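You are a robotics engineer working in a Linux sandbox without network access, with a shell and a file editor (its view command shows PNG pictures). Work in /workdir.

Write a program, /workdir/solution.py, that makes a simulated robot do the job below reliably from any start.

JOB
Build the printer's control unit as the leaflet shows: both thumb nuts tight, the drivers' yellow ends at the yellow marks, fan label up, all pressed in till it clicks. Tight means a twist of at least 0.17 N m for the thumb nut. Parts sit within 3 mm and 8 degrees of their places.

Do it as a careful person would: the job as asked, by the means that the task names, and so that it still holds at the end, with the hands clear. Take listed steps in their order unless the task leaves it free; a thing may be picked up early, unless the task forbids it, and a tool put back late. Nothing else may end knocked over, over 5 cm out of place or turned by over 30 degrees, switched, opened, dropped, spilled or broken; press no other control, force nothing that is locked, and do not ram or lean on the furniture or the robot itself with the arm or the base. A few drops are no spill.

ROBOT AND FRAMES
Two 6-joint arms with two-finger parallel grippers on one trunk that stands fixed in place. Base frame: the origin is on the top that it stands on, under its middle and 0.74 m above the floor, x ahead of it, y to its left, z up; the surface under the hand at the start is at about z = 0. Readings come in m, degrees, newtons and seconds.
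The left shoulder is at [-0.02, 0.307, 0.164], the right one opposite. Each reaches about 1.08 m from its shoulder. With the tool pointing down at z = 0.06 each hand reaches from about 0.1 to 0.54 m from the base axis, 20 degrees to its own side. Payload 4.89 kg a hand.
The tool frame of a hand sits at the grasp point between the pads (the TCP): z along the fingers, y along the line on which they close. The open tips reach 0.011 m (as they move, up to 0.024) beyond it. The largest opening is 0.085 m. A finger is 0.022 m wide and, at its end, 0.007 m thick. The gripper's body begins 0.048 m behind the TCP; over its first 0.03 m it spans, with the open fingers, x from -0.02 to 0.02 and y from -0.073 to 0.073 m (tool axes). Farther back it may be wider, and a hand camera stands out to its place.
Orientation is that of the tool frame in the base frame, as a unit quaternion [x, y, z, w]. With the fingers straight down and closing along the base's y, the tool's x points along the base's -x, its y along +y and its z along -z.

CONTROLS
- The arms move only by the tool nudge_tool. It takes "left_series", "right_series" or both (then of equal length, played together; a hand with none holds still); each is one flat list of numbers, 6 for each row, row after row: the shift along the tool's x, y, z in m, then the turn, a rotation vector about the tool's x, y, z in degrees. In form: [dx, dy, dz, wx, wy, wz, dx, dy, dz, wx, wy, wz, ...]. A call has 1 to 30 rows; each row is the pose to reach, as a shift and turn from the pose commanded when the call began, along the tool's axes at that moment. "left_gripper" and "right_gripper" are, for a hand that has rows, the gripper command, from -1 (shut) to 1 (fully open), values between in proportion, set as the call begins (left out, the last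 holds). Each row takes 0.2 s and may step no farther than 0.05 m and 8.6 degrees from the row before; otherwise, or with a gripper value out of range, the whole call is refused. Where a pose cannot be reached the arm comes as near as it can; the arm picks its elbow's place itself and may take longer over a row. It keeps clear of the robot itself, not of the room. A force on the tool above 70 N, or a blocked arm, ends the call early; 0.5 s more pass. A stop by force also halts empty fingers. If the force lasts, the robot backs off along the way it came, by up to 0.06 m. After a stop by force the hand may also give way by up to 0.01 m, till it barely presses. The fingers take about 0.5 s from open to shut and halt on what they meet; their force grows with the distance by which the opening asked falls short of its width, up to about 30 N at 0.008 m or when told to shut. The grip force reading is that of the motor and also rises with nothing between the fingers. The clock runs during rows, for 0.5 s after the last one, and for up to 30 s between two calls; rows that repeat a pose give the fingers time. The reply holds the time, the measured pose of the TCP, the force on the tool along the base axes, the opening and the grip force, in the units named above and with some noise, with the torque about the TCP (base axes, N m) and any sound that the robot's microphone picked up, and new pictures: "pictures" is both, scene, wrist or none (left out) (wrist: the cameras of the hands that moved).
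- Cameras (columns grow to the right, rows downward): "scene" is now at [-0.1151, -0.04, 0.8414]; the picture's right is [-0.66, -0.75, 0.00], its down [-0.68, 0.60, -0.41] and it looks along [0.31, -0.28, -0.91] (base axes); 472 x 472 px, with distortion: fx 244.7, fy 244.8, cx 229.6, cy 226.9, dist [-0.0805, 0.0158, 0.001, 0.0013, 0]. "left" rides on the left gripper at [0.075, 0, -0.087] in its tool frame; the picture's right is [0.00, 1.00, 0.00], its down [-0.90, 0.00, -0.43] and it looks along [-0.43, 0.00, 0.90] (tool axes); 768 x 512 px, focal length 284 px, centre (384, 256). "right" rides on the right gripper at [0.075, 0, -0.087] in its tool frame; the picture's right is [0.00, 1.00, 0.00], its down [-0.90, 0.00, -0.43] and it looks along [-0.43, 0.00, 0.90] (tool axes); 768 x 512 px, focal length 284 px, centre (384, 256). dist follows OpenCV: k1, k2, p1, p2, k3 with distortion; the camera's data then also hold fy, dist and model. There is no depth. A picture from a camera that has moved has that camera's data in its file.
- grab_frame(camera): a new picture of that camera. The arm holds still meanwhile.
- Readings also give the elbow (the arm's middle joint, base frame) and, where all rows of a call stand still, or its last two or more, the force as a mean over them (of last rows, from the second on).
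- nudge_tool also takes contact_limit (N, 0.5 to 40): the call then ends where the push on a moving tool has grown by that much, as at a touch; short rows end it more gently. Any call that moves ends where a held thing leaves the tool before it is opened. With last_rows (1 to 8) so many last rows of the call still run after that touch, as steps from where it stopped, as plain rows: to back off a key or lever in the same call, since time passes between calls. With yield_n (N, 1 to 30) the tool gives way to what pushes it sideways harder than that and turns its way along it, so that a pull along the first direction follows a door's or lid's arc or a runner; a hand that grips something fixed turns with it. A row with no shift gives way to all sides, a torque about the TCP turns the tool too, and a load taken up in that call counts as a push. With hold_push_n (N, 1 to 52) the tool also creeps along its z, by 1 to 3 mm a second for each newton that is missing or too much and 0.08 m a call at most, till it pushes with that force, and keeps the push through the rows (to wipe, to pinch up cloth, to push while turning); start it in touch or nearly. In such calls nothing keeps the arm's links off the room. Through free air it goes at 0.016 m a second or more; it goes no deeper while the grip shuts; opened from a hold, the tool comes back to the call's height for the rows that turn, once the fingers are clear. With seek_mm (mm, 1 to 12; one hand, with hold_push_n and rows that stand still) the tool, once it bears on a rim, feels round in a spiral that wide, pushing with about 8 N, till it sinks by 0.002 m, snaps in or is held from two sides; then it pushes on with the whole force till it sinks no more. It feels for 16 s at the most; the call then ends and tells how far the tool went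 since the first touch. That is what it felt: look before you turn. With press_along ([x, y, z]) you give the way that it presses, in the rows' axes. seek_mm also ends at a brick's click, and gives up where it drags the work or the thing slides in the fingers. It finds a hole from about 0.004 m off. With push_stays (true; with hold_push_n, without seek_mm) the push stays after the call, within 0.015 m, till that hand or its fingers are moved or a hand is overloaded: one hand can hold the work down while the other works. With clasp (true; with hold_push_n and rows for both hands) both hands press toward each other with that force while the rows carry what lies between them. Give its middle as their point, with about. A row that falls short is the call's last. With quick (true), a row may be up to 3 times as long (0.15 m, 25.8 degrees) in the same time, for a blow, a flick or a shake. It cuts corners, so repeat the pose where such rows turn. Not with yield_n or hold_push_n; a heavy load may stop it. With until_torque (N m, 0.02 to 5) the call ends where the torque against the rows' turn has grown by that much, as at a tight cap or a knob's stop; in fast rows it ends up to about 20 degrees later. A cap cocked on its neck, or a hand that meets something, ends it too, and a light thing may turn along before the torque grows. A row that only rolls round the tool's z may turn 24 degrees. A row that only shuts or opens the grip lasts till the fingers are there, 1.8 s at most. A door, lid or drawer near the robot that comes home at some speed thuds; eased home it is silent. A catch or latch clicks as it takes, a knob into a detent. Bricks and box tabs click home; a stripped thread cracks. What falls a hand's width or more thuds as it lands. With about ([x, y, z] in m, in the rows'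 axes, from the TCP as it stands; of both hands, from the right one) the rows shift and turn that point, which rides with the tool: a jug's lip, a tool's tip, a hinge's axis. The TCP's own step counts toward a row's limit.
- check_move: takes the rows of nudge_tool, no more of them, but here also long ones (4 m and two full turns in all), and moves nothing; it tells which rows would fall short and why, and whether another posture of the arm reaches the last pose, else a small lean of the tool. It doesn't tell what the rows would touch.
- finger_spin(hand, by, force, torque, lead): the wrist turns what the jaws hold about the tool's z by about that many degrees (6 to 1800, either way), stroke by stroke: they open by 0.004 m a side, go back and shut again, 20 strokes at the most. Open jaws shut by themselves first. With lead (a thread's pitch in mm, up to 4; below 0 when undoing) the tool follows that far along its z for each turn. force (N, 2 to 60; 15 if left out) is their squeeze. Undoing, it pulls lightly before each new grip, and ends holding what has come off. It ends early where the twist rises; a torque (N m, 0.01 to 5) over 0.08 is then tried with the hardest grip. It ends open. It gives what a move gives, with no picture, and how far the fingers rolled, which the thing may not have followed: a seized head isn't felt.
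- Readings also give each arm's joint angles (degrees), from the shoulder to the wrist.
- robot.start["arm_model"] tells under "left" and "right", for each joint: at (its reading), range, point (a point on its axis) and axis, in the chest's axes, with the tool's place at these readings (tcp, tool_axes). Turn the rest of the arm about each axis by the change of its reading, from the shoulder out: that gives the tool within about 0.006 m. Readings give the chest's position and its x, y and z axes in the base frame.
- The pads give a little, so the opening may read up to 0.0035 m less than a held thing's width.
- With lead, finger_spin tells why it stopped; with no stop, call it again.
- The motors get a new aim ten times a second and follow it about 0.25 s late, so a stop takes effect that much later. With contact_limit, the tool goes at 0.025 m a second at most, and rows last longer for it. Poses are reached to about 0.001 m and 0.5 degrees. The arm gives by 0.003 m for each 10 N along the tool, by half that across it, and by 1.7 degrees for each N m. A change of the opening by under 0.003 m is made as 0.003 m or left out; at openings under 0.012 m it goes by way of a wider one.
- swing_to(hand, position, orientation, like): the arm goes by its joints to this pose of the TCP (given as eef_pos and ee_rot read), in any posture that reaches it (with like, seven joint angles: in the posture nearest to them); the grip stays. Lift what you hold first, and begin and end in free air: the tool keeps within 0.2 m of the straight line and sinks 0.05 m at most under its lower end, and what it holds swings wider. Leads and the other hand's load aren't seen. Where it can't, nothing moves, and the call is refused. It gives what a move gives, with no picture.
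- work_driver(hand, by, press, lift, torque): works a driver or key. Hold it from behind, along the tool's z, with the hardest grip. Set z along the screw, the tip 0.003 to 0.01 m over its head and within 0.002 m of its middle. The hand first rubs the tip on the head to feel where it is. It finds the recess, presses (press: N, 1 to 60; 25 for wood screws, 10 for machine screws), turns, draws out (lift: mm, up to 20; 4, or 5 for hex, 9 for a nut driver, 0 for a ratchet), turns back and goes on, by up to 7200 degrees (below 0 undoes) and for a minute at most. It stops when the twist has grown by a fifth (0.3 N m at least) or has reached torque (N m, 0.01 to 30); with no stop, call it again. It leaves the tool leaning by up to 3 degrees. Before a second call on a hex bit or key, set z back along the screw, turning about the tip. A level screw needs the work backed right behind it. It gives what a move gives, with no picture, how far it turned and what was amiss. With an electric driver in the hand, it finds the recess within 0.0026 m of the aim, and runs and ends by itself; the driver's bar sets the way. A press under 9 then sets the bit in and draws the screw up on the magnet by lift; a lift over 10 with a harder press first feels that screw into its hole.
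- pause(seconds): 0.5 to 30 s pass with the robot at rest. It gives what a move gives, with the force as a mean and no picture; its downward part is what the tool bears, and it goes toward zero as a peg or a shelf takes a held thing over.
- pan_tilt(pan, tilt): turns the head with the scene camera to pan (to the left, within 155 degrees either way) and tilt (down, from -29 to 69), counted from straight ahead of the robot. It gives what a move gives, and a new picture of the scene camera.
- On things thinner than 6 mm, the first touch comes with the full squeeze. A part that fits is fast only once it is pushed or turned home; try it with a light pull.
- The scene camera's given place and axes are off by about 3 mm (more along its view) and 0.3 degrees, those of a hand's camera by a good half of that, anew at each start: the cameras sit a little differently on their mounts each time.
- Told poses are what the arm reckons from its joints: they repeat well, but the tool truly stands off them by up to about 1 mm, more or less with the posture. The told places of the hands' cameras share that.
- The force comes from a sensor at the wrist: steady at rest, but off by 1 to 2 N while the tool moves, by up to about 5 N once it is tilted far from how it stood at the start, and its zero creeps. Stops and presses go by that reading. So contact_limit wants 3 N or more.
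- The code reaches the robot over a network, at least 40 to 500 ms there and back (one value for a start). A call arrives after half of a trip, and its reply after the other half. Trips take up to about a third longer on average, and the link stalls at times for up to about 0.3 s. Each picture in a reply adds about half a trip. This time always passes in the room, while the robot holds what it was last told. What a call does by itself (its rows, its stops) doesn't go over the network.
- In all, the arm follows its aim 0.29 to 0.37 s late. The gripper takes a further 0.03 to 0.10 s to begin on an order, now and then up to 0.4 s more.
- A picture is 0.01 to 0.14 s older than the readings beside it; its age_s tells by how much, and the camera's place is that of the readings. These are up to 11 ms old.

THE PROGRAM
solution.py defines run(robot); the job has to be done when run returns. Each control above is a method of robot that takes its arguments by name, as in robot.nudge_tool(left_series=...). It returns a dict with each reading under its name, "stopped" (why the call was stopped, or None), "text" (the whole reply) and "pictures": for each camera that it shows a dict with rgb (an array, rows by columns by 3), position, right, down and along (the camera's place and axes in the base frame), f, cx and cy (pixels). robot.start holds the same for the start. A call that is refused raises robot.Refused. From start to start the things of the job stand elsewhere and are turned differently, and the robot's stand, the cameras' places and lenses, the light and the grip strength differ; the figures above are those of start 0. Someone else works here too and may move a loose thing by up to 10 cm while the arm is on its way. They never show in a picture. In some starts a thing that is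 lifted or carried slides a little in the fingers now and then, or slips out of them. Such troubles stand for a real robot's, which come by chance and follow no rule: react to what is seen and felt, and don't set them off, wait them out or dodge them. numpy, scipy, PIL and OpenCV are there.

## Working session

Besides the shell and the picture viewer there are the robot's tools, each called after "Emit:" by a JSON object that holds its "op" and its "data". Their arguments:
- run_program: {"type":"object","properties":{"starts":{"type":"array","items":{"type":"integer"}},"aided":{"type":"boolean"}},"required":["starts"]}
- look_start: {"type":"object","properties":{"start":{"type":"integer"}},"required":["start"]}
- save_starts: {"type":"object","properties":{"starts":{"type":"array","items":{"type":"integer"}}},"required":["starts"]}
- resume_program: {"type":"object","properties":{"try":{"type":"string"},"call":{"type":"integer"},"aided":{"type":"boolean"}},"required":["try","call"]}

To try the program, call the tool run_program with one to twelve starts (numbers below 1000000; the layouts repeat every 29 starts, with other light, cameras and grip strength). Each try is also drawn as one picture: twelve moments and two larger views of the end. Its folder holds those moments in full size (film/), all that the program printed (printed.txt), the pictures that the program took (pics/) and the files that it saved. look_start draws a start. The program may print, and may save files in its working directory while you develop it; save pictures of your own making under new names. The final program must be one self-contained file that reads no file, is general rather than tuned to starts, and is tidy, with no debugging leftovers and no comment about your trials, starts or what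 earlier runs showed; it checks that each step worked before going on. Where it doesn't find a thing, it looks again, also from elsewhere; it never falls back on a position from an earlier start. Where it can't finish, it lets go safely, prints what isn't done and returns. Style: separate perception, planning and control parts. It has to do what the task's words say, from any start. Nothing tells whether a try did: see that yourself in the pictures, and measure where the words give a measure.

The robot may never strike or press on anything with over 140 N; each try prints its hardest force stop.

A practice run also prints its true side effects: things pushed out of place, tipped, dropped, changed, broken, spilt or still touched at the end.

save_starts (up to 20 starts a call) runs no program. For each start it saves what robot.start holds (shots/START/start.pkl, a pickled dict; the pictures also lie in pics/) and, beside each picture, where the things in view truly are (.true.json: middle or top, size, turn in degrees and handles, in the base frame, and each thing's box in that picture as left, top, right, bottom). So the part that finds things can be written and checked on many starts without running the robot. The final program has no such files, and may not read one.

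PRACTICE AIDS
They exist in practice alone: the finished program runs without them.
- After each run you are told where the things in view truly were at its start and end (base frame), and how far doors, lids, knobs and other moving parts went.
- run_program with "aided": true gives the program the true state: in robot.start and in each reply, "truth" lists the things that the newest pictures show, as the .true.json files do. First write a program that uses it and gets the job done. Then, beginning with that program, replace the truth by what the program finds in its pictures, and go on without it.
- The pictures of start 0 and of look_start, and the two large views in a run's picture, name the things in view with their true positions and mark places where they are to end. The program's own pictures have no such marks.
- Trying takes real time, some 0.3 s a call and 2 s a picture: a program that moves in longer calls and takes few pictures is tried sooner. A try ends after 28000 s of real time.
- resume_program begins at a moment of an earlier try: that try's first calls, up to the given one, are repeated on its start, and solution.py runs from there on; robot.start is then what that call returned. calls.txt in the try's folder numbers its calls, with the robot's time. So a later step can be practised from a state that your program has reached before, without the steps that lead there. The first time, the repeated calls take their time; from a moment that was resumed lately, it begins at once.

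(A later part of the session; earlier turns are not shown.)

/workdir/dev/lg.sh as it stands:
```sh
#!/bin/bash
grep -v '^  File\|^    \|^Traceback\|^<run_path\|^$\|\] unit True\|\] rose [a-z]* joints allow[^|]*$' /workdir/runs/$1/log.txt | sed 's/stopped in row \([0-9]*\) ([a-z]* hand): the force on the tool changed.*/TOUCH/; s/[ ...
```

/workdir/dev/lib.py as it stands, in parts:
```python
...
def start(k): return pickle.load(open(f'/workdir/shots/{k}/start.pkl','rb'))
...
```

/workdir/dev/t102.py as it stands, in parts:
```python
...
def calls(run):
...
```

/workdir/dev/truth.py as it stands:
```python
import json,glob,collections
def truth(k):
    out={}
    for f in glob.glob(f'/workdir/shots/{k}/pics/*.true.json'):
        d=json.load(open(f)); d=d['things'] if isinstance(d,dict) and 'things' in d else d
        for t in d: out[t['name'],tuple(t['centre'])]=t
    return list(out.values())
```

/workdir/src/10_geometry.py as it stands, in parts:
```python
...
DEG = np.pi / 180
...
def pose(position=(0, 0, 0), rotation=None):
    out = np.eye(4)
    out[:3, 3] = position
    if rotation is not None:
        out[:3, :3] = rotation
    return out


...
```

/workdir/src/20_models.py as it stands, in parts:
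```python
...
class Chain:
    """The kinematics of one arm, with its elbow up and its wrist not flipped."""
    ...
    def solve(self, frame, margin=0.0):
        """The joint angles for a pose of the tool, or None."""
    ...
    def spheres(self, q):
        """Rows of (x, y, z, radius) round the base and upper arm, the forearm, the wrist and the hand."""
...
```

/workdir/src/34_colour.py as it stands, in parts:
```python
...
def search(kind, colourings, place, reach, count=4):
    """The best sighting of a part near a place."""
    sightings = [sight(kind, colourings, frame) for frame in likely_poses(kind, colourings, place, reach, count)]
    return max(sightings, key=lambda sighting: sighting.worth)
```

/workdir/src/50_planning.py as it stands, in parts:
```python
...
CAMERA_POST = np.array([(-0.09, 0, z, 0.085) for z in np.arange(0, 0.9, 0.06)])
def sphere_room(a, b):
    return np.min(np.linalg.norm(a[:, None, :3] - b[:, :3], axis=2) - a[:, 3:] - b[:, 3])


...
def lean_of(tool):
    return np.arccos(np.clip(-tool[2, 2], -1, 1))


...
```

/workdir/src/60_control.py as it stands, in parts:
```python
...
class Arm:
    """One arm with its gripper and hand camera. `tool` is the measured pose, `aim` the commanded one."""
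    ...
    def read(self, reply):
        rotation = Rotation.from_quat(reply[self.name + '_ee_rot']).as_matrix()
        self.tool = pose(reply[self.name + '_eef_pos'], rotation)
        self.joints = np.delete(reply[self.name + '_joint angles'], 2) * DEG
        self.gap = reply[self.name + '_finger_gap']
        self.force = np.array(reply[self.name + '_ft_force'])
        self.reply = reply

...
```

```bash
cd /workdir; dev/lg.sh 019_start151 200 | grep -A16 "===== relay"; dev/lg.sh 019_start148 200 | sed -n '/===== red fuse/,$p' | head -70
```

```text
[211 514s] ===== relay wall 591 cpu 49 mem 158
[212 518s] examine relay L0.02 A-1.16 B1.00 NO [0.4796 -0.166 0.0078] [0. 1. 0.] [-0.3 0. -0.9] [0. 2.3 0.] []
[213 524s] examine relay L0.38 A0.20 B1.00 NO [0.4266 0.0957 0.012] [0. 0. 1.] [-3.1 1.6 0.] [0. 0. 0.7] [('pin cap', [1.4, 0.3, -6.0], 0)]
[214 527s] examine relay L0.27 A0.22 B1.00 NO [0.4276 0.0959 0.012] [0. 0. 1.] [-2.6 0.8 0.] [0. 0. 27.1] [('pin cap', [0.4, 0.1, -6.0], 0)]
[215 530s] examine relay L0.38 A0.16 B0.98 NO [0.4256 0.1533 0.012] [0. 0. 1.] [-0.2 2.2 -0.] [0. 0. 6.1] [('pin cap', [2.4, 2.7, -6.0], 0)]
[216 534s] examine relay L0.23 A0.20 B0.99 NO [0.4261 0.1535 0.012] [0. 0. 1.] [0.2 1.9 0.] [0. 0. 6.9] [('pin cap', [1.9, 2.5, -6.0], 0)]
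[217 537s] examine relay L0.52 A0.11 B1.00 NO [0.4259 0.2193 0.0098] [1. 0. 0.] [0. 10.8 0.9] [30.8 0. 0.] [('pin cap', [2.1, -3.3, -3.8], 0)]
[219 543s] examine relay L0.39 A0.02 B1.00 NO [0.4256 0.2195 0.0098] [1. 0. 0.] [0. 12.4 1.6] [37.2 0. 0.] [('pin cap', [2.4, -3.5, -3.8], 0)]
[220 548s] examine relay L0.32 A0.60 B0.28 NO [0.4545 -0.4551 0.012] [0. 0. 1.] [2.3 0.4 -0.] [0. 0. -51.9] [('board fan', [-0.5, 1.1, -4.0], 0)]
[221 553s] examine relay L0.31 A0.63 B0.21 NO [0.4538 -0.4542 0.012] [0. 0. 1.] [1.7 1.5 0.] [0. 0. 8.] [('board fan', [0.2, 0.2, -4.0], 0)]
[222 557s] examine relay L0.25 A-0.33 B0.93 NO [0.5068 -0.3452 0.0098] [1. 0. 0.] [0. 1.6 -1.9] [1.6 -0. 0.] [('thumb nut', [0.2, -1.8, -0.8], 0)]
[222 557s] TROUBLE no relay is in sight and within reach ['carry_out', 'move_on', 'plan']
[237 608s] refit chassis True 0.67 [0. 0.2 0.9] [0. 0. -0.] z 0.0 0.4s
[237 608s] survey [0.3236 -0.4441 0.] -90 ['fan bridge', 'fuse stand'] 32s
[238 612s] examine relay L0.81 A0.79 B0.98 OK [0.4625 -0.08 0.0078] [0. 1. 0.] [-0.6 0. -1.] [0. 2.1 0.] [('relay', [-0.5, 0.0, 0.2], 90)]
[238 612s] plan relay left table lean 48 42 w 19.6 area 172 [0.414 -0.102] 1.3s
[241 626s] see relay L0.90 A0.73 B1.00 OK [0.4615 -0.0808 0.0078] [0. 1. 0.] [-0.8 0. 0.5] [0. -1.4 -0.] [('relay', [0.5, 0.8, 0.2], 90)]
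[260 733s] ===== red fuse wall 676 cpu 93 mem 169
[261 736s] examine red fu L0.89 A0.75 B1.00 OK [0.3528 0.1445 0.0025] [1. 0. 0.] [0. -0.9 -1.2] [-0.3 0. -0.] [('blade fuse', [-0.8, -0.5, 0.5], 90)]
[261 736s] plan red fuse right final lean 41 49 w 18.8 area 22 [0.4032 0.0618] 0.4s
[264 753s] see red fu L0.92 A0.62 B1.00 OK [0.3531 0.1438 0.0025] [1. 0. 0.] [0. -0.4 -0.6] [-0.2 0. -0.] [('blade fuse', [-1.1, 0.2, 0.5], 90)]
[268 762s] picked 0.0187
[269 766s] inhand red fuse NONE 0.27 [0. 0. 0.] [0. 0. 0.]
[269 766s] refit fuse stand True 0.77 [0.9 0.6 -1.8] [0. 0. 0.8] z 0.0 0.1s
[270 769s] inhand red fuse 0.73 [6.2 -0.2 5.5] [-0. 0. -0.]
[270 769s] refit fuse stand True 0.48 [0.2 -0.9 -0.] [0. 0. -1.3] z -0.0 0.2s
[274 777s] walled False 1.1
[303 839s] feel red fuse False rim 1.1 probes 29 moved [0. 0.5 1.8] F [-1.8 -0.6 0.]
[303 839s] feed red fuse False short 0.0 calls 32 [0.1 0.3 2.9] [-0.2 0.1 -0.1] tool [2.1 0.3 -0.]
[304 839s] inhand red fuse 0.75 [-0.2 -0. 0.1] [-0. 0. -0.]
[304 839s] refit fuse stand True 0.57 [-0.5 1.7 0.] [0. 0. 1.1] z 0.0 0.1s
[308 848s] walled False 1.2
[337 910s] feel red fuse False rim 0.9 probes 29 moved [0.4 -0.8 1.7] F [-2.1 -0.7 -0.6]
[337 910s] feed red fuse False short 0.0 calls 32 [-0.5 -1. 2.6] [0.3 0.1 0.1] tool [2.3 -1. -0.]
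[337 910s] TROUBLE the red fuse does not go in ['carry_out', 'move_on', 'insert']
[337 910s] TROUBLE no way for the right arm ['free_hands', 'put_aside', 'set_down', 'carry', 'travel', 'cross']
[337 910s] result False
[337 910s] TROUBLE no way for the right arm ['free_hands', 'put_aside', 'set_down', 'carry', 'travel', 'cross']
[337 910s] ===== blue fuse wall 827 cpu 99 mem 169
[339 917s] examine blue f L0.85 A0.85 B1.00 OK [0.4554 -0.2454 0.0025] [1. 0. 0.] [0. 0.5 -1.7] [-2.1 -0. -0.] [('blade fuse', [-0.4, 0.4, 0.5], 90)]
[339 917s] plan blue fuse left table lean 0 0 w 18.8 area 51 [0.4762 -0.2632] 0.4s
[341 929s] see blue f L0.61 A0.71 B1.00 OK [0.4552 -0.2449 0.0025] [1. 0. 0.] [0. 0. -0.5] [-0.4 -0. -0.] [('blade fuse', [-0.2, -0.1, 0.5], 90)]
[345 937s] picked 0.0187
[346 940s] inhand blue fuse 0.46 [-0.3 0.3 -0.] [-0. 0. -0.]
[348 946s] let_go blue fuse foot z -0.2 F [-0.1 -0.5 0.4]
[350 949s] plan blue fuse right final lean 48 42 w 18.8 area 25 [0.4047 0.0612] 0.3s
[353 962s] see blue f L0.65 A0.73 B1.00 OK [0.472 -0.2723 0.0025] [1. -0. 0.] [0. -0.9 0.4] [-0.1 0. -0.] [('blade fuse', [-1.0, -0.7, 0.5], 90)]
[357 971s] picked 0.0187
[358 976s] inhand blue fuse NONE 0.18 [0. 0. 0.] [0. 0. 0.]
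[358 976s] refit fuse stand True 0.65 [-0.2 3. -0.] [0. 0. 1.7] z 0.0 0.1s
[359 979s] inhand blue fuse 0.71 [4.8 -0. 4.6] [0. -0. 0.]
[359 979s] refit fuse stand True 0.39 [0.1 -0.2 0.] [0. 0. -0.] z 0.0 0.2s
[361 985s] feed blue fuse True short 0.0 calls 1 [-0.5 -0.1 -0.6] [-0.1 0.1 0.1] tool [-0.1 -0.1 0.]
[361 985s] let_go blue fuse foot z 4.6 F [-1.5 -0.2 0.9]
[363 988s] plan blue fuse left final lean 0 0 w 5.0 area 191 [0.2927 -0.1437] 0.5s
[367 1004s] see blue f L0.53 A-0.38 B0.70 NO [0.4125 0.0644 0.0147] [0. 0. 1.] [-2.9 5.2 0.] [0. 0. 0.] []
[368 1006s] examine blue f L0.88 A-0.49 B0.70 NO [0.4095 0.0683 0.0147] [0. 0. 1.] [-7. 2.3 0.] [0. 0. 0.6] []
[370 1012s] examine blue f L0.52 A-0.49 B0.70 NO [0.4084 0.0637 0.0147] [0. 0. 1.] [-2.3 1. 0.] [0. 0. -1.2] []
[370 1012s] TROUBLE the blue fuse is not where it was ['carry_out', 'move_on', 'pick']
[384 1059s] refit chassis True 0.67 [1.2 1. -0.4] [0. 0. -0.1] z 0.0 0.3s
[384 1059s] survey [0.3282 -0.1324 0.] -92 ['fan bridge'] 35s
[385 1066s] examine fuse s L0.21 A-0.19 B0.60 NO [0.029 -0.6207 0.0065] [0. 0. 1.] [-9.6 2.6 -0.7] [0. 0. 0.1] []
[387 1073s] examine fuse s L0.56 A0.64 B0.93 OK [0.4061 0.0827 0.0102] [0. 0. 1.] [-3.6 -0.8 3.2] [0. 0. 0.] [('blade fuse', [-5.1, 5.3, -3.2], 90)]
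[388 1078s] examine blue f L0.34 A0.06 B0.74 NO [0.3727 -0.3814 0.0094] [0. 1. 0.] [-1.3 0. 0.] [0. 5.4 0.] [('stepper driver', [-1.7, -4.6, 2.6], 0)]
[389 1083s] examine blue f L0.42 A-0.12 B0.74 NO [0.3726 -0.3805 0.0094] [0. 1. 0.] [-0.6 0. -0.5] [0. 5.3 0.] [('stepper driver', [-1.6, -5.5, 2.6], 0)]
[390 1085s] examine blue f L0.65 A0.24 B0.75 OK [0.3391 -0.356 0.0094] [0. 1. 0.] [-0. -0. 25.4] [0. 166.4 0.] [('stepper driver', [3.9, 8.0, -2.4], 97)]
[390 1085s] plan blue fuse left table lean 0 0 w 5.0 area 210 [0.47 -0.2824] 0.4s
[391 1090s] see blue f L0.40 A0.34 B0.77 NO [0.3421 -0.3489 0.0094] [0. 1. 0.] [16.4 -0. 14.2] [-0. -99.4 -0.] [('stepper driver', [0.9, 0.9, -2.4], 97)]
[392 1092s] examine blue f L0.44 A0.21 B0.71 NO [0.3433 -0.3528 0.0094] [0. 1. 0.] [7.9 -0. 21.9] [-0. -149.1 -0.] [('stepper driver', [-0.3, 4.8, -2.4], 97)]
[393 1097s] examine blue f L0.36 A0.31 B0.72 NO [0.339 -0.3502 0.0094] [0. 1. 0.] [13. -0. 3.4] [-0. -50.1 -0.] [('stepper driver', [4.0, 2.2, -2.4], 97)]
[393 1097s] TROUBLE the blue fuse is not where it was ['carry_out', 'move_on', 'pick']
[393 1097s] result False
[396 1102s] ===== fan bridge wall 979 cpu 118 mem 150
[396 1102s] plan fan bridge right table lean 41 49 w 4.0 area 353 [0.498 -0.414] 1.5s
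[398 1115s] see fan br L0.84 A0.79 B0.91 OK [0.5289 -0.408 0.0264] [1. 0. 0.] [1.9 -0.2 0.5] [-0. 0. -0.] [('fan bridge', [-1.9, 1.0, -0.4], 90)]
[402 1125s] picked 0.0039
[403 1129s] inhand fan bridge 0.63 [-0.3 -0.3 -0.1] [0. -0. 0.]
[405 1137s] let_go fan bridge foot z -1.9 F [-1.8 -0.8 0.5]
[407 1141s] plan fan bridge right final lean 0 0 w 52.0 area 264 [0.3296 -0.0824] 0.2s
[407 1141s] TROUBLE no way for the right arm ['move_on', 'pick', 'travel', 'cross']
[422 1196s] refit chassis True 0.68 [1.7 0.3 0.1] [0. 0. -0.2] z 0.0 0.5s
[422 1196s] survey [0.3282 -0.1327 0.] -91 ['fan bridge'] 41s
[422 1196s] plan fan bridge right final lean 0 0 w 52.0 area 264 [0.3295 -0.0827] 0.2s
[423 1200s] see fan br L0.51 A0.90 B0.98 OK [0.4992 -0.4132 0.0309] [0. 0. 1.] [0.7 0.2 1.2] [0. 0. 0.1] [('fan bridge', [-1.2, 0.2, 1.1], 0)]
[427 1212s] picked 0.052
[428 1216s] inhand fan bridge 0.46 [0. 0.2 -0.1] [-0. -0. -0.]
[428 1216s] refit chassis True 0.74 [-0.7 -0.8 0.] [0. 0. -0.] z 0.0 0.4s
```

```bash
cd /workdir; cat src/50_planning.py
```

```text
# =============================================================================
# Planning: free space, grasps, transfers and routes
# =============================================================================

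class Terrain:
    """How high the things on the table stand, as maps that are grown by various radii."""
    FINE, STEP, LINK_BALL = MAP_CELL / 4, 0.1 * MM, ((6, 60), (10, 55), (13, 45), (15, 30))

    def __init__(self, clutter, things):
        clutter = np.uint16(clutter / self.STEP)
        drawn, tops = np.zeros(np.multiply(clutter.shape, 4), np.uint16), []
        for thing in things:
            for piece in thing.kind.shape.pieces:
                corners = apply(thing.frame, [(x, y, z) for z in (piece.z0, piece.z1) for x, y in piece.outline])
                tops.append((corners[:, 2].max() / self.STEP, (corners[:, :2] - MAP_LOW) / self.FINE - 0.5))
        for top, cells in sorted(tops, key=lambda entry: entry[0]):
            cv2.fillConvexPoly(drawn, cv2.convexHull(np.int32(cells[:, ::-1] * 16)), float(top), shift=4)
        fine = np.maximum(drawn, cv2.resize(clutter, drawn.shape[::-1], interpolation=cv2.INTER_NEAREST))
        self.coarse = cv2.dilate(fine, np.ones((4, 4)), anchor=(0, 0))[::4, ::4].copy()
        self.maps = {'fingers': (cv2.dilate(fine, disc(1)), self.FINE), 'body': (cv2.dilate(fine, disc(4)), self.FINE),
                     'parts': (cv2.dilate(self.coarse, disc(4)), MAP_CELL),
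                     'travel': (np.maximum(cv2.dilate(self.coarse, disc(5)), 40 * MM / self.STEP), MAP_CELL),
                     'links': (np.max([cv2.dilate(self.coarse, disc(cells)) + lift * MM / self.STEP
                                       for cells, lift in self.LINK_BALL], 0), MAP_CELL)}

    def room(self, points, layer):
        """How far the lowest of these points is above a map."""
        heights, cell = self.maps[layer]
        rows, columns = ((points[:, :2] - MAP_LOW) / cell).astype(int).T
        return float(np.min(points[:, 2] - self.STEP * heights.take(rows * heights.shape[1] + columns, mode='clip')))

    def room_at_work(self, tool, gap):
        fingers, body = (apply(tool, points) for points in gripper_points(round(gap / MM)))
        return min(self.room(fingers, 'fingers') - 0.3 * MM, self.room(body, 'body') - 2.5 * MM)

    def has_room_for(self, points):
        """Whether a part with these points would lie on bare table."""
        return inside_work_area(points).all() and self.room(points * (1, 1, 0), 'parts') > -1 * MM

    def room_in_travel(self, tool, points):
        return self.room(apply(tool, points), 'travel') - 15 * MM

    def lifted(self, tool, points):
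        """The pose, raised if these points of the tool are too low for travel."""
        return shifted(tool, UP * max(-self.room_in_travel(tool, points), 0))

    def room_for_links(self, spheres):
        return self.room(np.vstack(spheres[1:3])[:, :3], 'links')

    def free_spots(self, radius, wishes, arm_bases):
        """For each wished point in turn a place near it with bare table all round; they are spread
        out, and not close to the arms' bases."""
        room = ndimage.distance_transform_edt(self.coarse < 1 * MM / self.STEP) * MAP_CELL
        usable = (room > radius) & inside_work_area(MAP_POINTS, 0.05) & (MAP_POINTS[..., 0] > 0.08)
        for base in arm_bases:
            usable &= np.linalg.norm(MAP_POINTS - base[:2], axis=2) > 0.23
        points, bonus, spots = MAP_POINTS[usable], 4 * np.minimum(room[usable], radius + 0.05), []
        for wish in wishes:
            if len(points):
                spots.append(points[np.argmin(np.linalg.norm(points - wish, axis=1) - bonus)])
                apart = np.linalg.norm(points - spots[-1], axis=1) > 0.085
                points, bonus = points[apart], bonus[apart]
        return spots


SIDE_WALL = 0.615
CAMERA_POST = np.array([(-0.09, 0, z, 0.085) for z in np.arange(0, 0.9, 0.06)])


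def sphere_room(a, b):
    return np.min(np.linalg.norm(a[:, None, :3] - b[:, :3], axis=2) - a[:, 3:] - b[:, 3])


def clear_of_robot(spheres, other_arm):
    """Whether an arm keeps clear of itself, the camera post, the other arm and the side wall."""
    (trunk, _, wrist, hand), arm = spheres, np.vstack(spheres)
    return (np.max(arm[:, 1] + arm[:, 3]) < SIDE_WALL and sphere_room(trunk, np.vstack([wrist, hand])) > 0
            and sphere_room(arm, CAMERA_POST) > 0 and sphere_room(arm, other_arm) > 0)


Grasp = namedtuple('Grasp', 'frame width area rough', defaults=[False])
SIDE_ROOM, RELEASE_ROOM = 4 * MM, 2.5 * MM


def pad_position(kind, handle, approach, floors):
    """Fingertip positions, the best first, at which a pad covers much of a handle, keeps above
    the floors (up, level) and misses the rest of the part; with the area covered."""
    axis, plane = handle.axis, [1 - handle.axis, 2]
    basis = np.array([approach[plane], (-approach[2], approach[plane[0]])])

    def grid(low, high, steps):
        return np.stack(np.meshgrid(*np.linspace(low, high, steps).T), -1).reshape(-1, 2)

    def covered(points, margin):
        along, across = np.moveaxis(np.float32(points @ basis.T) - np.float32(tips @ basis.T)[:, None], -1, 0)
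        along, across = along - margin, np.abs(across) - PAD_WIDTH / 2 - margin
        return (along < 0) & (across < 0) & (along + across < -0.6 * PAD_CORNER)

    low, high = handle.low[plane], handle.high[plane]
    tips = grid(low - 10 * MM, high + 10 * MM, 56)
    for up, level in floors:
        tips = tips[tips @ up[plane] + np.min(pad_outline(0) @ basis @ up[plane]) > level]
    for piece in kind.shape.pieces:
        a, b = np.append(piece.outline.min(0), piece.z0), np.append(piece.outline.max(0), piece.z1)
        if any(a[axis] < end and b[axis] > start for start, end in (
                (handle.low[axis] - 15 * MM, handle.low[axis] - 0.3 * MM),
                (handle.high[axis] + 0.3 * MM, handle.high[axis] + 15 * MM))):
            tips = tips[~covered(grid(a[plane], b[plane], 9), 1 * MM).any(1)]
    if not len(tips):
        return []
    area = covered(grid(low + (high - low) / 24, high - (high - low) / 24, 12), 0).mean(1) * np.prod(high - low)
    depth, offset = basis @ (tips - (low + high) / 2).T
    ample = min(np.prod(high - low), 3.5e-4)
    order = np.argsort(-1.2 * np.minimum(area / ample, 1) + 8 * depth + 12 * np.abs(offset))
    return [(tips[i], area[i]) for i in order[:150:3] if area[i] > min(30 * MM ** 2, 0.2 * ample)]


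def pierces(shape, points):
    """Whether any of the points lies in or next to one of a shape's pieces."""
    low = np.array([(*piece.outline.min(0), piece.z0) for piece in shape.pieces]) - 2 * MM
    high = np.array([(*piece.outline.max(0), piece.z1) for piece in shape.pieces]) + 2 * MM
    near = points[np.all((points > low.min(0)) & (points < high.max(0)), 1)][:, None]
    return bool(np.any(np.all((near > low) & (near < high), 2)))


@functools.cache
def grasps_between(kind, source, target):
    """Grasps that suit a part on two floors, each given as (up in the part's frame, level)."""
    floors = [(np.array(up), level) for up, level in (source, target)]
    found = []
    for handle in kind.handles:
        closing = np.eye(3)[handle.axis]
        first, second = (up for up, _ in floors)
        swing = np.arctan2(np.cross(first, second) @ closing, first @ second)
        if max(abs(first @ closing), abs(second @ closing)) > 0.05 or abs(swing) > 130 * DEG:
            continue
        tilts = (np.array([0, 20, -20, 35, -35]) * DEG if abs(swing) < 10 * DEG
                 else swing - np.sign(swing) * np.array([28, 35, 42, 49, 56]) * DEG)
        width = handle.high[handle.axis] - handle.low[handle.axis]
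        body = gripper_points(round((width + 2 * SIDE_ROOM) / MM))[1]
        for tilt in tilts:
            approach = -turn(handle.axis, tilt) @ first
            positions = pad_position(kind, handle, approach, floors)
            for flip in (1, -1):
                for position, area in positions:
                    tip = (handle.low + handle.high) / 2
                    tip[[1 - handle.axis, 2]] = position
                    frame = pose(tip - approach * fingertip_reach(width), axes_from(approach, flip * closing))
                    points = apply(frame, body)
                    if all(np.min(points @ up) > level + 2 * MM for up, level in floors) and not pierces(kind.shape, points):
                        found.append(Grasp(frame, width, area))
                        break
    if kind is NUT and found and floors[0][0][2] > 0.99:
        found = [grasp._replace(frame=twin @ grasp.frame) for grasp in found for twin in kind.twins[:6]]
    return found


def rough_grasps(thing, terrain):
    """Pinches from all sides, as deep as the terrain allows, for a part whose handles are out of reach."""
    middle = apply(thing.frame, thing.kind.shape.mass_centre)
    points = apply(thing.frame, edge_points(thing.kind.shape, 2 * MM))
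    found = []
    for heading, tilt in itertools.product(np.arange(24) * 15 * DEG, np.array([0, 18, -18, 35, -35]) * DEG):
        tool = hand_pose(middle, heading, tilt)
        across = apply(inverse(tool), points)[:, 1]
        width, reach = np.ptp(across), fingertip_reach(min(np.ptp(across), FULL_GAP))
        if width > FULL_GAP - 2 * SIDE_ROOM:
            continue
        tool = tool @ pose((0, across.min() + width / 2, 5 * MM - reach))
        jaws = [(x, y, reach) for x in (-9 * MM, 0, 9 * MM) for y in np.linspace(-width / 2, width / 2, 12)]
        room = min(terrain.room_at_work(tool, width + 2 * SIDE_ROOM), terrain.room(apply(tool, jaws), 'fingers'))
        tool = shifted(tool, UP * max(1 * MM - room, 0))
        local = apply(inverse(tool), points)
        pinched = local[(np.abs(local[:, 0]) < PAD_WIDTH / 2) & (local[:, 2] < reach)]
        area = cv2.contourArea(cv2.convexHull(np.float32(pinched[:, ::2] / MM))) * MM ** 2 if len(pinched) > 2 else 0
        if area > 25 * MM ** 2:
            askew = 1 - np.abs(tool[:3, 1] @ thing.frame[:3, :3]).max()
            found.append((3 * askew + 60 * MM ** 2 / area + 0.3 * abs(tilt),
                          Grasp(inverse(thing.frame) @ tool, width, area, True)))
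    return [grasp for _, grasp in sorted(found, key=lambda entry: entry[0])]


def table_floor(kind, frame):
    """The floor that the table makes under a part, raised by a little room for the fingers."""
    up = kind.rest_of(frame)[2, :3]
    heights = kind.shape.vertices @ up
    return tuple(np.round(up, 4)), round(heights.min() + min(0.14 * np.ptp(heights), 1.5 * MM), 5)


def lean_of(tool):
    return np.arccos(np.clip(-tool[2, 2], -1, 1))


def backed_off(tool, kind):
    """The pose from which open fingers slide onto a part."""
    return tool @ pose((0, 0, -np.clip(kind.shape.radius, 30 * MM, 75 * MM)))


def lookout(tool, terrain):
    """A pose behind a grasp from which the hand camera looks down on the part."""
    if tool[2, 0] < 0:
        tool = pose(tool[:3, 3], axes_from(-UP, tool[:3, 1]))
    return terrain.lifted(tool @ pose((0, 0, -40 * MM)), hand_points(FULL_GAP))


def allowed_shortfall(kind):
    """How far above its seat a part may be let go, to be pressed home from the top."""
    return 0 if kind in (BOARD, NUT) else kind.fit.travel - 3.5 * MM


class Transfer(namedtuple('Transfer', 'arm grasp target final cost')):
    @property
    def key(self):
        return self.arm.name, self.grasp.frame.round(2).tobytes(), self.final


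class TransferPlanner:
    """Finds the next pick and place that brings a part nearer to one of some seats. A part that can't
    go there at once is set down in between: turned, stood up, or where the other arm reaches it."""
    HEADINGS = np.arange(12) * 30 * DEG

    def __init__(self, arms, scene, thing, seats):
        self.arms, self.thing, self.kind, self.seats = arms, thing, thing.kind, seats
        self.terrain, self.whole_terrain = scene.terrain(without=thing), scene.terrain()
        self.outline, self.known = edge_points(self.kind.shape, 12 * MM), {}
        radius = min(self.kind.shape.radius, 55 * MM) + 15 * MM
        on_the_way, between_arms = (2 * thing.centre[:2] + seats[0][:2, 3]) / 3, (0.33, 0)
        self.spots = self.terrain.free_spots(radius, [on_the_way, on_the_way, between_arms] * 5, scene.arm_bases)

    def room(self, arm, tool, gap):
        """The room under an arm that works at this pose; -inf where it can't get there from above."""
        key = arm.name, tool.round(5).tobytes(), gap
            self.known[key] = -np.inf
            low, high = (arm.chain.solve(shifted(tool, UP * lift), 6 * DEG) for lift in (0, 70 * MM))
            if low is not None and high is not None and np.abs(high - low).max() < 45 * DEG:
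                room, spheres = self.terrain.room_at_work(tool, gap), arm.chain.spheres(low)
                if (room > -self.kind.fit.travel and self.terrain.room_for_links(spheres) > 0
                        and all(clear_of_robot(s, arm.other.parked) for s in (spheres, arm.chain.spheres(high)))):
                    self.known[key] = room

    def picks(self, source, floor):
        for grasp in grasps_between(self.kind, table_floor(self.kind, source), floor):
            for arm in self.arms:
                if self.room(arm, source @ grasp.frame, grasp.width + 2 * SIDE_ROOM) >= 0:
                    yield arm, grasp

    def strain(self, grasp, *places):
        """A cost for small contact areas and for leaning."""
        return 25 * MM ** 2 / grasp.area + 0.4 * max(lean_of(place @ grasp.frame) for place in places)

    def into_seat(self, source):
        """Transfers into a seat, best with the camera looking down on it. Only fuses can't stand first."""
        fit, found = self.kind.fit, []
        levels = (fit.floor, fit.top - 6.8 * MM) if source[2, 2] > 0.99 else (fit.floor, 2 * MM) * (self.kind in FUSES)
        picks = [pick for level in levels for pick in self.picks(source, ((0, 0, 1), level))]
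        for (arm, grasp), seat, twin in itertools.product(picks, self.seats, self.kind.twins):
            tool = seat @ twin @ grasp.frame
            if tool[2, 0] < -0.4 or (self.kind is NUT and lean_of(tool) > 2 * DEG):
                continue
            short = max(0, *(-self.room(arm, tool, grasp.width + 2 * room) for room in (0, RELEASE_ROOM)))
            if short <= allowed_shortfall(self.kind):
                cost = (self.strain(grasp, source, seat) + lean_of(tool) + 4 * max(-tool[2, 0], 0)
                        + 0.3 * (short > 0) + 50 * short)
                found.append(Transfer(arm, grasp, seat @ twin, True, cost))
        return sorted(found, key=lambda transfer: transfer.cost)

    def fits(self, arm, grasp, target):
        return (self.room(arm, target @ grasp.frame, grasp.width + 2 * SIDE_ROOM) >= 0
                and self.terrain.has_room_for(apply(target, self.outline)))

    def via_table(self, source, spots, stops):
        """Transfers to the table from which the seat takes at most `stops` more set-downs."""
        rests = {table_floor(self.kind, rest @ twin): rest @ twin
                 for rest in self.kind.firm_rests for twin in self.kind.twins[::-1]
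                 if stops or rest[2, 2] > 0.99 or self.kind in FUSES}
        options = [(self.strain(grasp, source, rest), arm, grasp, rest)
                   for floor, rest in rests.items() for arm, grasp in self.picks(source, floor)]
        for spot in spots:
            found = []
            for (strain, arm, grasp, rest), heading in itertools.product(options, self.HEADINGS):
                target = flat_pose(*spot, 0, heading) @ rest
                if self.fits(arm, grasp, target):
                    cost = strain + self.cost_to_go(target, stops) + 0.1 * angle_between(source, target)
                    found.append(Transfer(arm, grasp, target, False, cost))
            yield from sorted((t for t in found if np.isfinite(t.cost)), key=lambda transfer: transfer.cost)[:8]

    def cost_to_go(self, source, stops):
        key = source.round(4).tobytes(), stops
            nearby = sorted(self.spots, key=lambda spot: np.linalg.norm(spot - source[:2, 3]))[:1]
            onward = self.via_table(source, nearby, stops - 1) if stops else iter(self.into_seat(source))
            self.known[key] = getattr(next(onward, None), 'cost', np.inf)

    def open_places(self, arm, grasp, pitch=0):
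        """Places where a hand can put the part down as it lies now, or pitched by some degrees."""
        rotation = (self.thing.frame @ grasp.frame)[:3, :3] @ turn(1, pitch * DEG) @ grasp.frame[:3, :3].T
        lying = shifted(grounded(self.kind.shape, rotation), UP * MM)
        places = (flat_pose(*spot, 0, heading) @ lying
                  for spot in self.spots for heading in sorted(wrap(self.HEADINGS), key=abs))
        return (place for place in places if self.fits(arm, grasp, place))

    def into_the_open(self, source):
        """Transfers that only get a part out of a tight place, or tip it out of an awkward pose."""
        for pitch, grasp, arm in itertools.product((0, 60, -60), rough_grasps(self.thing, self.terrain), self.arms):
            if self.room(arm, source @ grasp.frame, grasp.width + 2 * SIDE_ROOM) >= 0:
                useful = (place for place in self.open_places(arm, grasp, pitch)
                          if any(np.isfinite(self.cost_to_go(self.kind.settled(place), stops)) for stops in (0, 1)))
                for place in itertools.islice(useful, 0, 7, 3):
                    yield Transfer(arm, grasp, place, False, 0)

    def presses(self):
        """(arm, tool) with which the fingertips bear on top of the seated part."""
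        fit, seat = self.kind.fit, self.seats[0]
        top = seat[:3, 3] + UP * fit.top
        for tilt, arm, heading in itertools.product((0, 12, -12, 25, -25, 35), self.arms, range(0, 360, 90)):
            tool = hand_pose(top, yaw_of(seat) + heading * DEG, tilt * DEG)
            pad = apply(tool, [(x, 0, z) for z, x in pad_outline(fingertip_reach(fit.spread))])
            tool = shifted(tool, top - pad[pad[:, 2] < pad[:, 2].min() + 0.1 * MM].mean(0))
            if self.room(arm, tool, fit.spread) >= -1.5 * MM:
                yield arm, tool

    def is_passable(self, transfer):
        """Whether the arm has a way for each leg of a transfer."""
        arm, grasp, terrain = transfer.arm, transfer.grasp, self.whole_terrain
        pick, place = self.thing.frame @ grasp.frame, transfer.target @ grasp.frame
        view, empty = lookout(pick, terrain), hand_points(FULL_GAP)
        legs = ((backed_off(place, self.kind), arm.park_pose, empty), (arm.aim, view, empty),
                (view, backed_off(pick, self.kind), hand_points(grasp.width + 2 * SIDE_ROOM)),
                (pick, place, hand_points(grasp.width, apply(inverse(grasp.frame), self.outline))))
        return all(plan_route(arm.chain, start, goal, terrain, points, arm.other.parked) for start, goal, points in legs)

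    def next_transfer(self, shunned=()):
        """The transfer that needs the fewest set-downs, other than those with these keys; or None."""
        source = self.thing.frame
        transfers = itertools.chain(self.into_seat(source), self.via_table(source, self.spots, 0),
                                    self.via_table(source, self.spots[:8], 1), self.into_the_open(source))
        return next((option for option in transfers if option.key not in shunned and self.is_passable(option)), None)


def upper_envelope(values):
    """The lowest concave sequence that is nowhere under the values."""
    out = np.array(values, float)
    for i, j in itertools.combinations(range(len(out)), 2):
        out[i:j + 1] = np.maximum(out[i:j + 1], np.linspace(values[i], values[j], j - i + 1))
    return out


def plan_route(chain, start, goal, terrain, points, other_arm):
    """Tool poses from over the start to over the goal, straight or round the arm's base, and
    lifted where they have to be; or None. The points stand for the hand and what it holds."""
    def sweep(first, last, straight):
        count = int(np.max(np.abs(last - first) * (3, 3, 3, 2, 2, 1)) / (9 * DEG)) + 2
        tools = [chain.tool(q) for q in np.linspace(first, last, count)]
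        line = np.linspace(tools[0][:3, 3], tools[-1][:3, 3], count)
        return [pose(position, tool[:3, :3]) for position, tool in zip(line, tools)] if straight else tools

    def lift_for(tool):
        q = chain.solve(tool)
        links = terrain.room_for_links(chain.spheres(q)) - 10 * MM if q is not None else 0
        return max(-terrain.room_in_travel(tool, points), -links, 0)

    def lifted(tools):
        lifts = upper_envelope([lift_for(tool) for tool in tools])
        tools = [shifted(tool, UP * lift) for tool, lift in zip(tools, lifts)]
        joints = [chain.solve(tool) for tool in tools]
        if any(q is None for q in joints) or np.abs(np.diff(joints, axis=0)).max() > 30 * DEG:
            return None
        return tools if all(clear_of_robot(chain.spheres(q), other_arm) for q in joints[1:-1]) else None

    first, last = (chain.solve(shifted(tool, UP * lift_for(tool))) for tool in (start, goal))
    if first is None or last is None:
        return None
    middle = (first + last) / 2
    detours = [np.array([heading, lift * DEG, elbow * DEG, (lift + elbow) * DEG, 90 * DEG, middle[5]])
               for lift, elbow in ((-5, 115), (-15, 110), (5, 95), (-5, 85)) for heading in (middle[0], 0)]
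    routes = itertools.chain(
        (sweep(first, last, straight) for straight in (True, False)),
        (sweep(first, detour, straight) + sweep(detour, last, straight)[1:]
         for detour in detours for straight in (True, False)))
    return next(filter(None, map(lifted, routes)), None)


def hand_points(gap, load=None):
    points = np.vstack(gripper_points(round(gap / MM)))[::3]
    return points if load is None else np.vstack([points, load])


def hand_pose(position, heading, tilt=0.0):
    """The fingers pointing down; at heading 0 the camera is on the robot's side."""
    return pose(position, turn(2, heading) @ np.diag([-1.0, 1, -1]) @ turn(1, tilt))


SURVEY_VIEWS = [(name, hand_pose((x, y, 0.3), heading * DEG, tilt * DEG)) for name, x, y, heading, tilt in (
    ('left', 0.5, 0.0, 0, 0), ('left', 0.2, 0.0, 0, 0), ('left', 0.3, 0.1, -90, 20), ('left', 0.5, 0.2, 45, 20),
    ('right', 0.4, -0.2, 45, 20), ('right', 0.4, -0.5, -45, 20), ('right', 0.4, -0.7, -45, 20),
    ('right', 0.5, -0.8, 45, 20), ('right', 0.3, -0.9, -90, 20))]


def views_of(point, reach, arms, terrain, avoid=None):
    """(arm, tool) from which a camera sees a point from about this far above, the handiest first.
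    With `avoid`, the camera keeps away from that position."""
    options = []
    for arm, heading, tilt, slant in itertools.product(arms, np.arange(12) * 30 * DEG, (0, 25, -25), (12, 28)):
        tool = hand_pose((0, 0, 0), heading, tilt * DEG)
        ray = tool[:3, :3] @ turn(1, -slant * DEG)[:, 2]
        tool = shifted(tool, point - reach * ray - apply(tool, arm.camera.mount[:3, 3]))
        q = arm.chain.solve(tool, 8 * DEG)
        if q is not None and (avoid is None or np.linalg.norm(point - reach * ray - avoid) > 0.4 * reach):
            lift = max(-terrain.room_in_travel(tool, hand_points(FULL_GAP)), 0)
            cost = 2 * np.arccos(-ray[2]) + 0.01 * abs(tilt) + 25 * lift + 0.3 * np.abs(q - arm.joints).max()
            options.append((cost + 0.5 * (not arm.other.is_parked()), arm, shifted(tool, UP * lift)))
    for _, arm, tool in sorted(options, key=lambda option: option[0]):
        q = arm.chain.solve(tool, 8 * DEG)
        if q is not None and terrain.room_for_links(arm.chain.spheres(q)) > 0:
            if clear_of_robot(arm.chain.spheres(q), arm.other.parked):
                yield arm, tool
```

```bash
cd /workdir; grep -h "TROUBLE" runs/01[5789]_start*/log.txt | sed 's/^\[[^]]*\] //' | cut -c1-260 | sed 's/[0-9]\+/N/g' | sort | uniq -c | sort -rn | head -40; grep -l "refused" runs/01[5789]_start*/log.txt
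```

```text
     20 TROUBLE the radio is not in the fingers as it should be ['carry_out', 'move_on', 'pick', 'check']
     14 TROUBLE the fuse stand is not where it was ['carry_out', 'move_on', 'insert']
     12 TROUBLE the radio does not go in ['carry_out', 'move_on', 'seat_part', 'insert']
     10 TROUBLE the radio is not where it was ['carry_out', 'move_on', 'pick']
      9 TROUBLE the relay does not go in ['carry_out', 'move_on', 'seat_part', 'insert']
      8 TROUBLE the driver is not where it was ['carry_out', 'move_on', 'pick']
      6 TROUBLE the right hand met something ['carry_out', 'move_on', 'seat_part', 'insert', 'reach', 'creep']
      4 TROUBLE the right arm did not get there (stopped in row N (right hand): the held thing left the tool; the commanded pose is now the measured one) ['press', 'line', 'follow']
      4 TROUBLE the radio is not in its opening ['carry_out', 'move_on', 'seat_part']
      4 TROUBLE the left arm did not get there (stopped in row N (left hand): the held thing left the tool; the commanded pose is now the measured one) ['press', 'line', 'follow']
      4 TROUBLE the chassis is not where it was ['carry_out', 'move_on', 'seat_part', 'insert']
      4 TROUBLE the blue fuse is not where it was ['carry_out', 'move_on', 'pick']
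      3 TROUBLE the left arm did not get there (stopped in row N (left hand): the held thing left the tool; the commanded pose is now the measured one) ['insert', 'carry', 'travel', 'cross', 'fly', 'follow']
      3 TROUBLE the left arm did not get there (stopped in row N (left hand): the held thing left the tool; the commanded pose is now the measured one) ['carry_out', 'line', 'follow']
      3 TROUBLE the driver is not in its opening ['carry_out', 'move_on', 'seat_part']
      3 TROUBLE the driver has slid too far in the fingers ['carry_out', 'move_on', 'seat_part', 'insert']
      3 TROUBLE no board is in sight and within reach ['carry_out', 'move_on', 'plan']
      2 TROUBLE the red fuse is not where it was ['carry_out', 'move_on', 'pick']
      2 TROUBLE the driver does not go home ['carry_out', 'secure']
      2 TROUBLE the board is not where it was ['carry_out', 'move_on', 'pick']
      2 TROUBLE no way for the right arm ['move_on', 'pick', 'travel', 'cross']
      2 TROUBLE no way for the right arm ['free_hands', 'put_aside', 'set_down', 'carry', 'travel', 'cross']
      2 TROUBLE no relay is in sight and within reach ['carry_out', 'move_on', 'plan']
      1 TROUBLE the thumb nut is not where it was ['carry_out', 'move_on', 'pick']
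      1 TROUBLE the right arm did not get there (stopped in row N (right hand): the held thing left the tool; the commanded pose is now the measured one) ['insert', 'carry', 'travel', 'cross', 'fly', 'follow']
      1 TROUBLE the right arm did not get there (stopped in row N (right hand): the held thing left the tool; the commanded pose is now the measured one) ['carry_out', 'line', 'follow']
      1 TROUBLE the right arm did not get there (stopped in row N (right hand): the arm was blocked (hand on something outside); the commanded pose is now the measured one) ['pick', 'travel', 'cross', 'fly', 'follow']
      1 TROUBLE the relay is not in its opening ['carry_out', 'move_on', 'seat_part']
      1 TROUBLE the red fuse does not go in ['carry_out', 'move_on', 'insert']
      1 TROUBLE the left hand met something ['carry_out', 'move_on', 'seat_part', 'insert', 'reach', 'creep']
      1 TROUBLE the left arm did not get there (stopped in row N (left hand): the held thing left the tool; the commanded pose is now the measured one) ['set_down', 'carry', 'travel', 'cross', 'fly', 'follow']
      1 TROUBLE the left arm did not get there (None) ['examine', 'look_at', 'travel', 'cross', 'fly', 'follow']
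      1 TROUBLE the blue fuse has slid too far in the fingers ['carry_out', 'move_on', 'insert']
      1 TROUBLE no radio is in sight and within reach ['carry_out', 'move_on', 'plan']
```

```bash
cd /workdir; grep -h "did not get there (None)\|would meet\|arm was blocked" runs/01[56789]_start*/log.txt /dev/null -H | cut -c1-250; grep -l "would meet" runs/01[56789]_start*/calls.log;  grep -h -B14 "would meet" runs/01[56789]_start*/calls.log | grep "^#\|would meet\|eef_pos" | cut -c1-330 | head -40
```

```text
runs/018_start132/log.txt:[100 285s] TROUBLE the left arm did not get there (None) ['examine', 'look_at', 'travel', 'cross', 'fly', 'follow']
runs/019_start145/log.txt:[536 1310s] TROUBLE the right arm did not get there (stopped in row 9 (right hand): the arm was blocked (hand on something outside); the commanded pose is now the measured one) ['pick', 'travel', 'cross', 'fly', 'follow']
runs/017_start4/calls.log
runs/018_start120/calls.log
runs/018_start132/calls.log
runs/018_start138/calls.log
runs/019_start148/calls.log
    right_eef_pos: [0.3297, -0.4995, 0.2502]
#3 check_move {'right_series': '12 rows [0.0738, 0.0628, 0.2201, 0.0, 0.0, 0.0]'} wall 0.5 total 6
    right hand would fall short: row 11, 12 (row 11: the arm would meet the robot's body; short by 0.041 m and 0.0 degrees; another posture of the arm reaches the last pose)
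#4 check_move {'right_series': '12 rows [0.0738, 0.0628, 0.2201, 0.0, 20.0, 0.0]'} wall 0.1 total 6
#5 check_move {'right_series': '12 rows [0.0738, 0.0628, 0.2201, 0.0, -20.0, 0.0]'} wall 0.2 total 6
    right hand would fall short: row 5, 6, 7, 8, 9, 10, 11, 12 (row 5: the arm would meet the robot's body; short by 0.003 m and 1.0 degrees; no clear posture reaches the last pose from here; it does with the tool turned by [-20.0, 21.0, -7.0] degrees about the base axes)
#6 check_move {'right_series': '12 rows [0.0738, 0.0628, 0.2201, 0.0, 35.0, 0.0]'} wall 0.1 total 6
#7 check_move {'right_series': '12 rows [0.0738, 0.0628, 0.2201, 0.0, -35.0, 0.0]'} wall 0.3 total 7
    right hand would fall short: row 4, 5, 6, 7, 8, 9, 10, 11, 12 (row 4: the arm would meet the robot's body; short by 0.009 m and 3.0 degrees; no clear posture reaches the last pose from here)
#8 check_move {'right_series': '12 rows [0.0738, 0.0628, 0.2201, 0.0, 0.0, -45.0]'} wall 0.3 total 7
    right hand would fall short: row 10, 11, 12 (row 10: the arm would meet the robot's body; short by 0.052 m and 0.0 degrees; another posture of the arm reaches the last pose)
#9 check_move {'right_series': '12 rows [0.0738, 0.0628, 0.2201, 7.8523, 18.9571, -44.5326]'} wall 0.2 total 7
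#10 check_move {'right_series': '12 rows [0.0738, 0.0628, 0.2201, -7.8523, -18.9571, -44.5326]'} wall 0.3 total 7
    right hand would fall short: row 6, 7, 8, 9, 10, 11, 12 (row 6: the arm would meet the robot's body; short by 0.004 m and 2.0 degrees; no clear posture reaches the last pose from here; it does with the tool turned by [-1.0, 29.0, 7.0] degrees about the base axes)
#11 check_move {'right_series': '12 rows [0.0738, 0.0628, 0.2201, 13.7354, 33.1601, -43.563]'} wall 0.2 total 8
#12 check_move {'right_series': '12 rows [0.0738, 0.0628, 0.2201, -13.7354, -33.1601, -43.563]'} wall 0.3 total 8
    right hand would fall short: row 6, 7, 8, 9, 10, 11, 12 (row 6: the arm would meet the robot's body; short by 0.01 m and 6.0 degrees; no clear posture reaches the last pose from here)
#13 check_move {'right_series': '12 rows [0.0738, 0.0628, 0.2201, 0.0, 0.0, -90.0]'} wall 0.2 total 8
    right hand would fall short: row 12 (row 12: the arm would meet the robot's body; short by 0.043 m and 0.0 degrees; another posture of the arm reaches the last pose)
#14 check_move {'right_series': '12 rows [0.0738, 0.0628, 0.2201, 15.6935, 15.6935, -89.0025]'} wall 0.2 total 8
    right hand would fall short: row 11, 12 (row 11: the arm would meet the robot's body; short by 0.015 m and 0.0 degrees; another posture of the arm reaches the last pose)
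#15 check_move {'right_series': '12 rows [0.0738, 0.0628, 0.2201, -15.6935, -15.6935, -89.0025]'} wall 0.3 total 9
    right hand would fall short: row 9, 10, 11, 12 (row 9: the arm would meet the robot's body; short by 0.044 m and 0.0 degrees; no clear posture reaches the last pose from here; it does with the tool turned by [-11.0, 10.0, 4.0] degrees about the base axes)
#16 check_move {'right_series': '12 rows [0.0738, 0.0628, 0.2201, 27.4111, 27.4111, -86.9369]'} wall 0.2 total 9
    right hand would fall short: row 11, 12 (row 11: the arm would meet the robot's body; short by 0.016 m and 0.0 degrees; another posture of the arm reaches the last pose)
#17 check_move {'right_series': '12 rows [0.0738, 0.0628, 0.2201, -27.4111, -27.4111, -86.9369]'} wall 0.3 total 9
    right hand would fall short: row 8, 9, 10, 11, 12 (row 8: the arm would meet the robot's body; short by 0.003 m and 3.0 degrees; another posture of the arm reaches the last pose)
#20 check_move {'right_series': '12 rows [0.0738, 0.0628, 0.2201, -23.5068, -9.7368, -133.3139]'} wall 0.2 total 10
#21 check_move {'right_series': '12 rows [0.0738, 0.0628, 0.2201, 40.937, 16.9567, -129.8355]'} wall 0.2 total 10
#22 check_move {'right_series': '12 rows [0.0738, 0.0628, 0.2201, -40.937, -16.9567, -129.8355]'} wall 0.2 total 10
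#23 check_move {'right_series': '12 rows [0.0738, 0.0628, 0.2201, -0.0, -0.0, -180.0]'} wall 0.2 total 10
#24 check_move {'right_series': '12 rows [0.0738, 0.0628, 0.2201, 31.2567, 0.0, -177.2654]'} wall 0.2 total 11
#25 check_move {'right_series': '12 rows [0.0738, 0.0628, 0.2201, -31.2567, -0.0, -177.2654]'} wall 0.3 total 11
#26 check_move {'right_series': '12 rows [0.0738, 0.0628, 0.2201, 54.127, 0.0, -171.6691]'} wall 0.3 total 11
    right hand would fall short: row 5, 6, 7, 8, 9, 10, 11, 12 (row 5: the arm would meet the robot's body; short by 0.003 m and 6.0 degrees; no clear posture reaches the last pose from here)
#27 check_move {'right_series': '12 rows [0.0738, 0.0628, 0.2201, -54.127, -0.0, -171.6691]'} wall 0.2 total 11
#28 check_move {'right_series': '12 rows [0.0738, 0.0628, 0.2201, 0.0, 0.0, 135.0]'} wall 0.2 total 12
    right hand would fall short: row 10, 11, 12 (row 10: the arm would meet the robot's body; short by 0.051 m and 0.0 degrees; another posture of the arm reaches the last pose)
#29 check_move {'right_series': '12 rows [0.0738, 0.0628, 0.2201, -23.5068, 9.7368, 133.3139]'} wall 0.6 total 12
    right hand would fall short: row 6, 7, 8, 9, 10, 11, 12 (row 6: the arm would meet the robot's body; short by 0.003 m and 4.0 degrees; no clear posture reaches the last pose from here; it does with the tool turned by [20.0, 20.0, 10.0] degrees about the base axes)
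```

```bash
cd /workdir; cat > dev/t107.py <<'E'
exec(open('/workdir/dev/lib.py').read())
import re
S=start(0); CH={h:Chain(h,S) for h in('left','right')}
park={h:np.vstack(CH[h].spheres(np.array(Arm.PARKED[h])*DEG)) for h in CH}
for f in sorted(glob.glob('/workdir/runs/01[89]_start*/calls.log')):
    for b in re.split(r'^#',open(f).read(),flags=re.M)[1:]:
        if 'would meet' in b:
            L=b.split('\n'); h='left' if "'left" in L[0] else 'right'; o='right' if h=='left' else 'left'
            g=lambda k: np.array(eval(re.search(k+r': (\[.*\])',b).group(1)))
            T=pose(g(h+'_eef_pos'),Rotation.from_quat(g(h+'_ee_rot')).as_matrix()); q=CH[h].solve(T)
            print(f.split('/')[-2],L[0][:110]); print('    ',[l.strip()[:230] for l in L if 'would meet' in l][0])
            if q is not None:
                sp=CH[h].spheres(q); arm=np.vstack(sp)
                print('    pos',T[:3,3],'lean',round(lean_of(T)/DEG),'q',np.round(q/DEG),'self',round(sphere_room(sp[0],np.vstack(sp[2:])),3),'post',[round(sphere_room(s,CAMERA_POST),3) for s in sp],'other',[round(sphere_room(s,park[o]),3) for s in sp])
E
python dev/t107.py | head -60
```

```text
018_start120 56 nudge_tool {'left_series': '3 rows [-0.001, -0.0001, 0.0037, 0.3709, -0.2122, 0.3574]'} wall 1.0 total 262
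     left hand out of reach, approached as far as the arm can: row 2 (row 2: the arm would meet the robot's body; short by 0.003 m and 0.0 degrees)
    pos [ 0.188 -0.427  0.059] lean 35 q [64. 66. 31. 81. 59. 60.] self 0.266 post [np.float64(0.033), np.float64(0.185), np.float64(0.36), np.float64(0.352)] other [np.float64(0.336), np.float64(0.255), np.float64(0.122), np.float64(-0.001)]
018_start120 119 nudge_tool {'left_series': '3 rows [-0.0007, -0.0003, 0.0031, -0.0748, -0.0018, -0.1437]'} wall 1.6 total 
     left hand out of reach, approached as far as the arm can: row 2 (row 2: the arm would meet the robot's body; short by 0.003 m and 0.0 degrees)
    pos [ 0.188 -0.427  0.06 ] lean 35 q [64. 67. 30. 80. 59. 61.] self 0.266 post [np.float64(0.033), np.float64(0.186), np.float64(0.361), np.float64(0.352)] other [np.float64(0.334), np.float64(0.255), np.float64(0.122), np.float64(-0.001)]
018_start132 100 nudge_tool {'left_series': '12 rows [-0.1277, 0.3826, 0.0057, 0.0128, -24.6561, -0.476]', 'quick': True, '
     left hand out of reach, approached as far as the arm can: row 8 (row 8: the arm would meet the robot's body; short by 0.021 m and 1.0 degrees)
    pos [ 0.183 -0.418  0.08 ] lean 24 q [  66.   60.   39.   89.   68. -115.] self 0.266 post [np.float64(0.019), np.float64(0.164), np.float64(0.321), np.float64(0.343)] other [np.float64(0.349), np.float64(0.227), np.float64(0.081), np.float64(0.018)]
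018_start138 159 nudge_tool {'right_series': '14 rows [0.4287, -0.0132, 0.363, 11.5556, 4.8308, -27.7892]', 'quick': True, 
     right hand out of reach, approached as far as the arm can: row 12 (row 12: the arm would meet the robot's body; short by 0.004 m and 0.0 degrees)
    pos [ 0.254 -0.331  0.107] lean 25 q [-33. -37. 148.  89.  79.  25.] self 0.001 post [np.float64(0.018), np.float64(0.145), np.float64(0.343), np.float64(0.315)] other [np.float64(0.298), np.float64(0.42), np.float64(0.556), np.float64(0.481)]
019_start148 115 nudge_tool {'right_series': '9 rows [0.0153, -0.0003, 0.0153, -0.0386, -34.0146, -0.3185]', 'quick': True,
     right hand out of reach, approached as far as the arm can: row 7 (row 7: the arm would meet the other arm; short by 0.005 m and 0.0 degrees)
    pos [0.244 0.118 0.056] lean 34 q [ 71.  29. 103. 125. 123. 103.] self 0.255 post [np.float64(0.049), np.float64(0.134), np.float64(0.066), np.float64(0.152)] other [np.float64(0.318), np.float64(0.153), np.float64(0.013), np.float64(0.007)]
```

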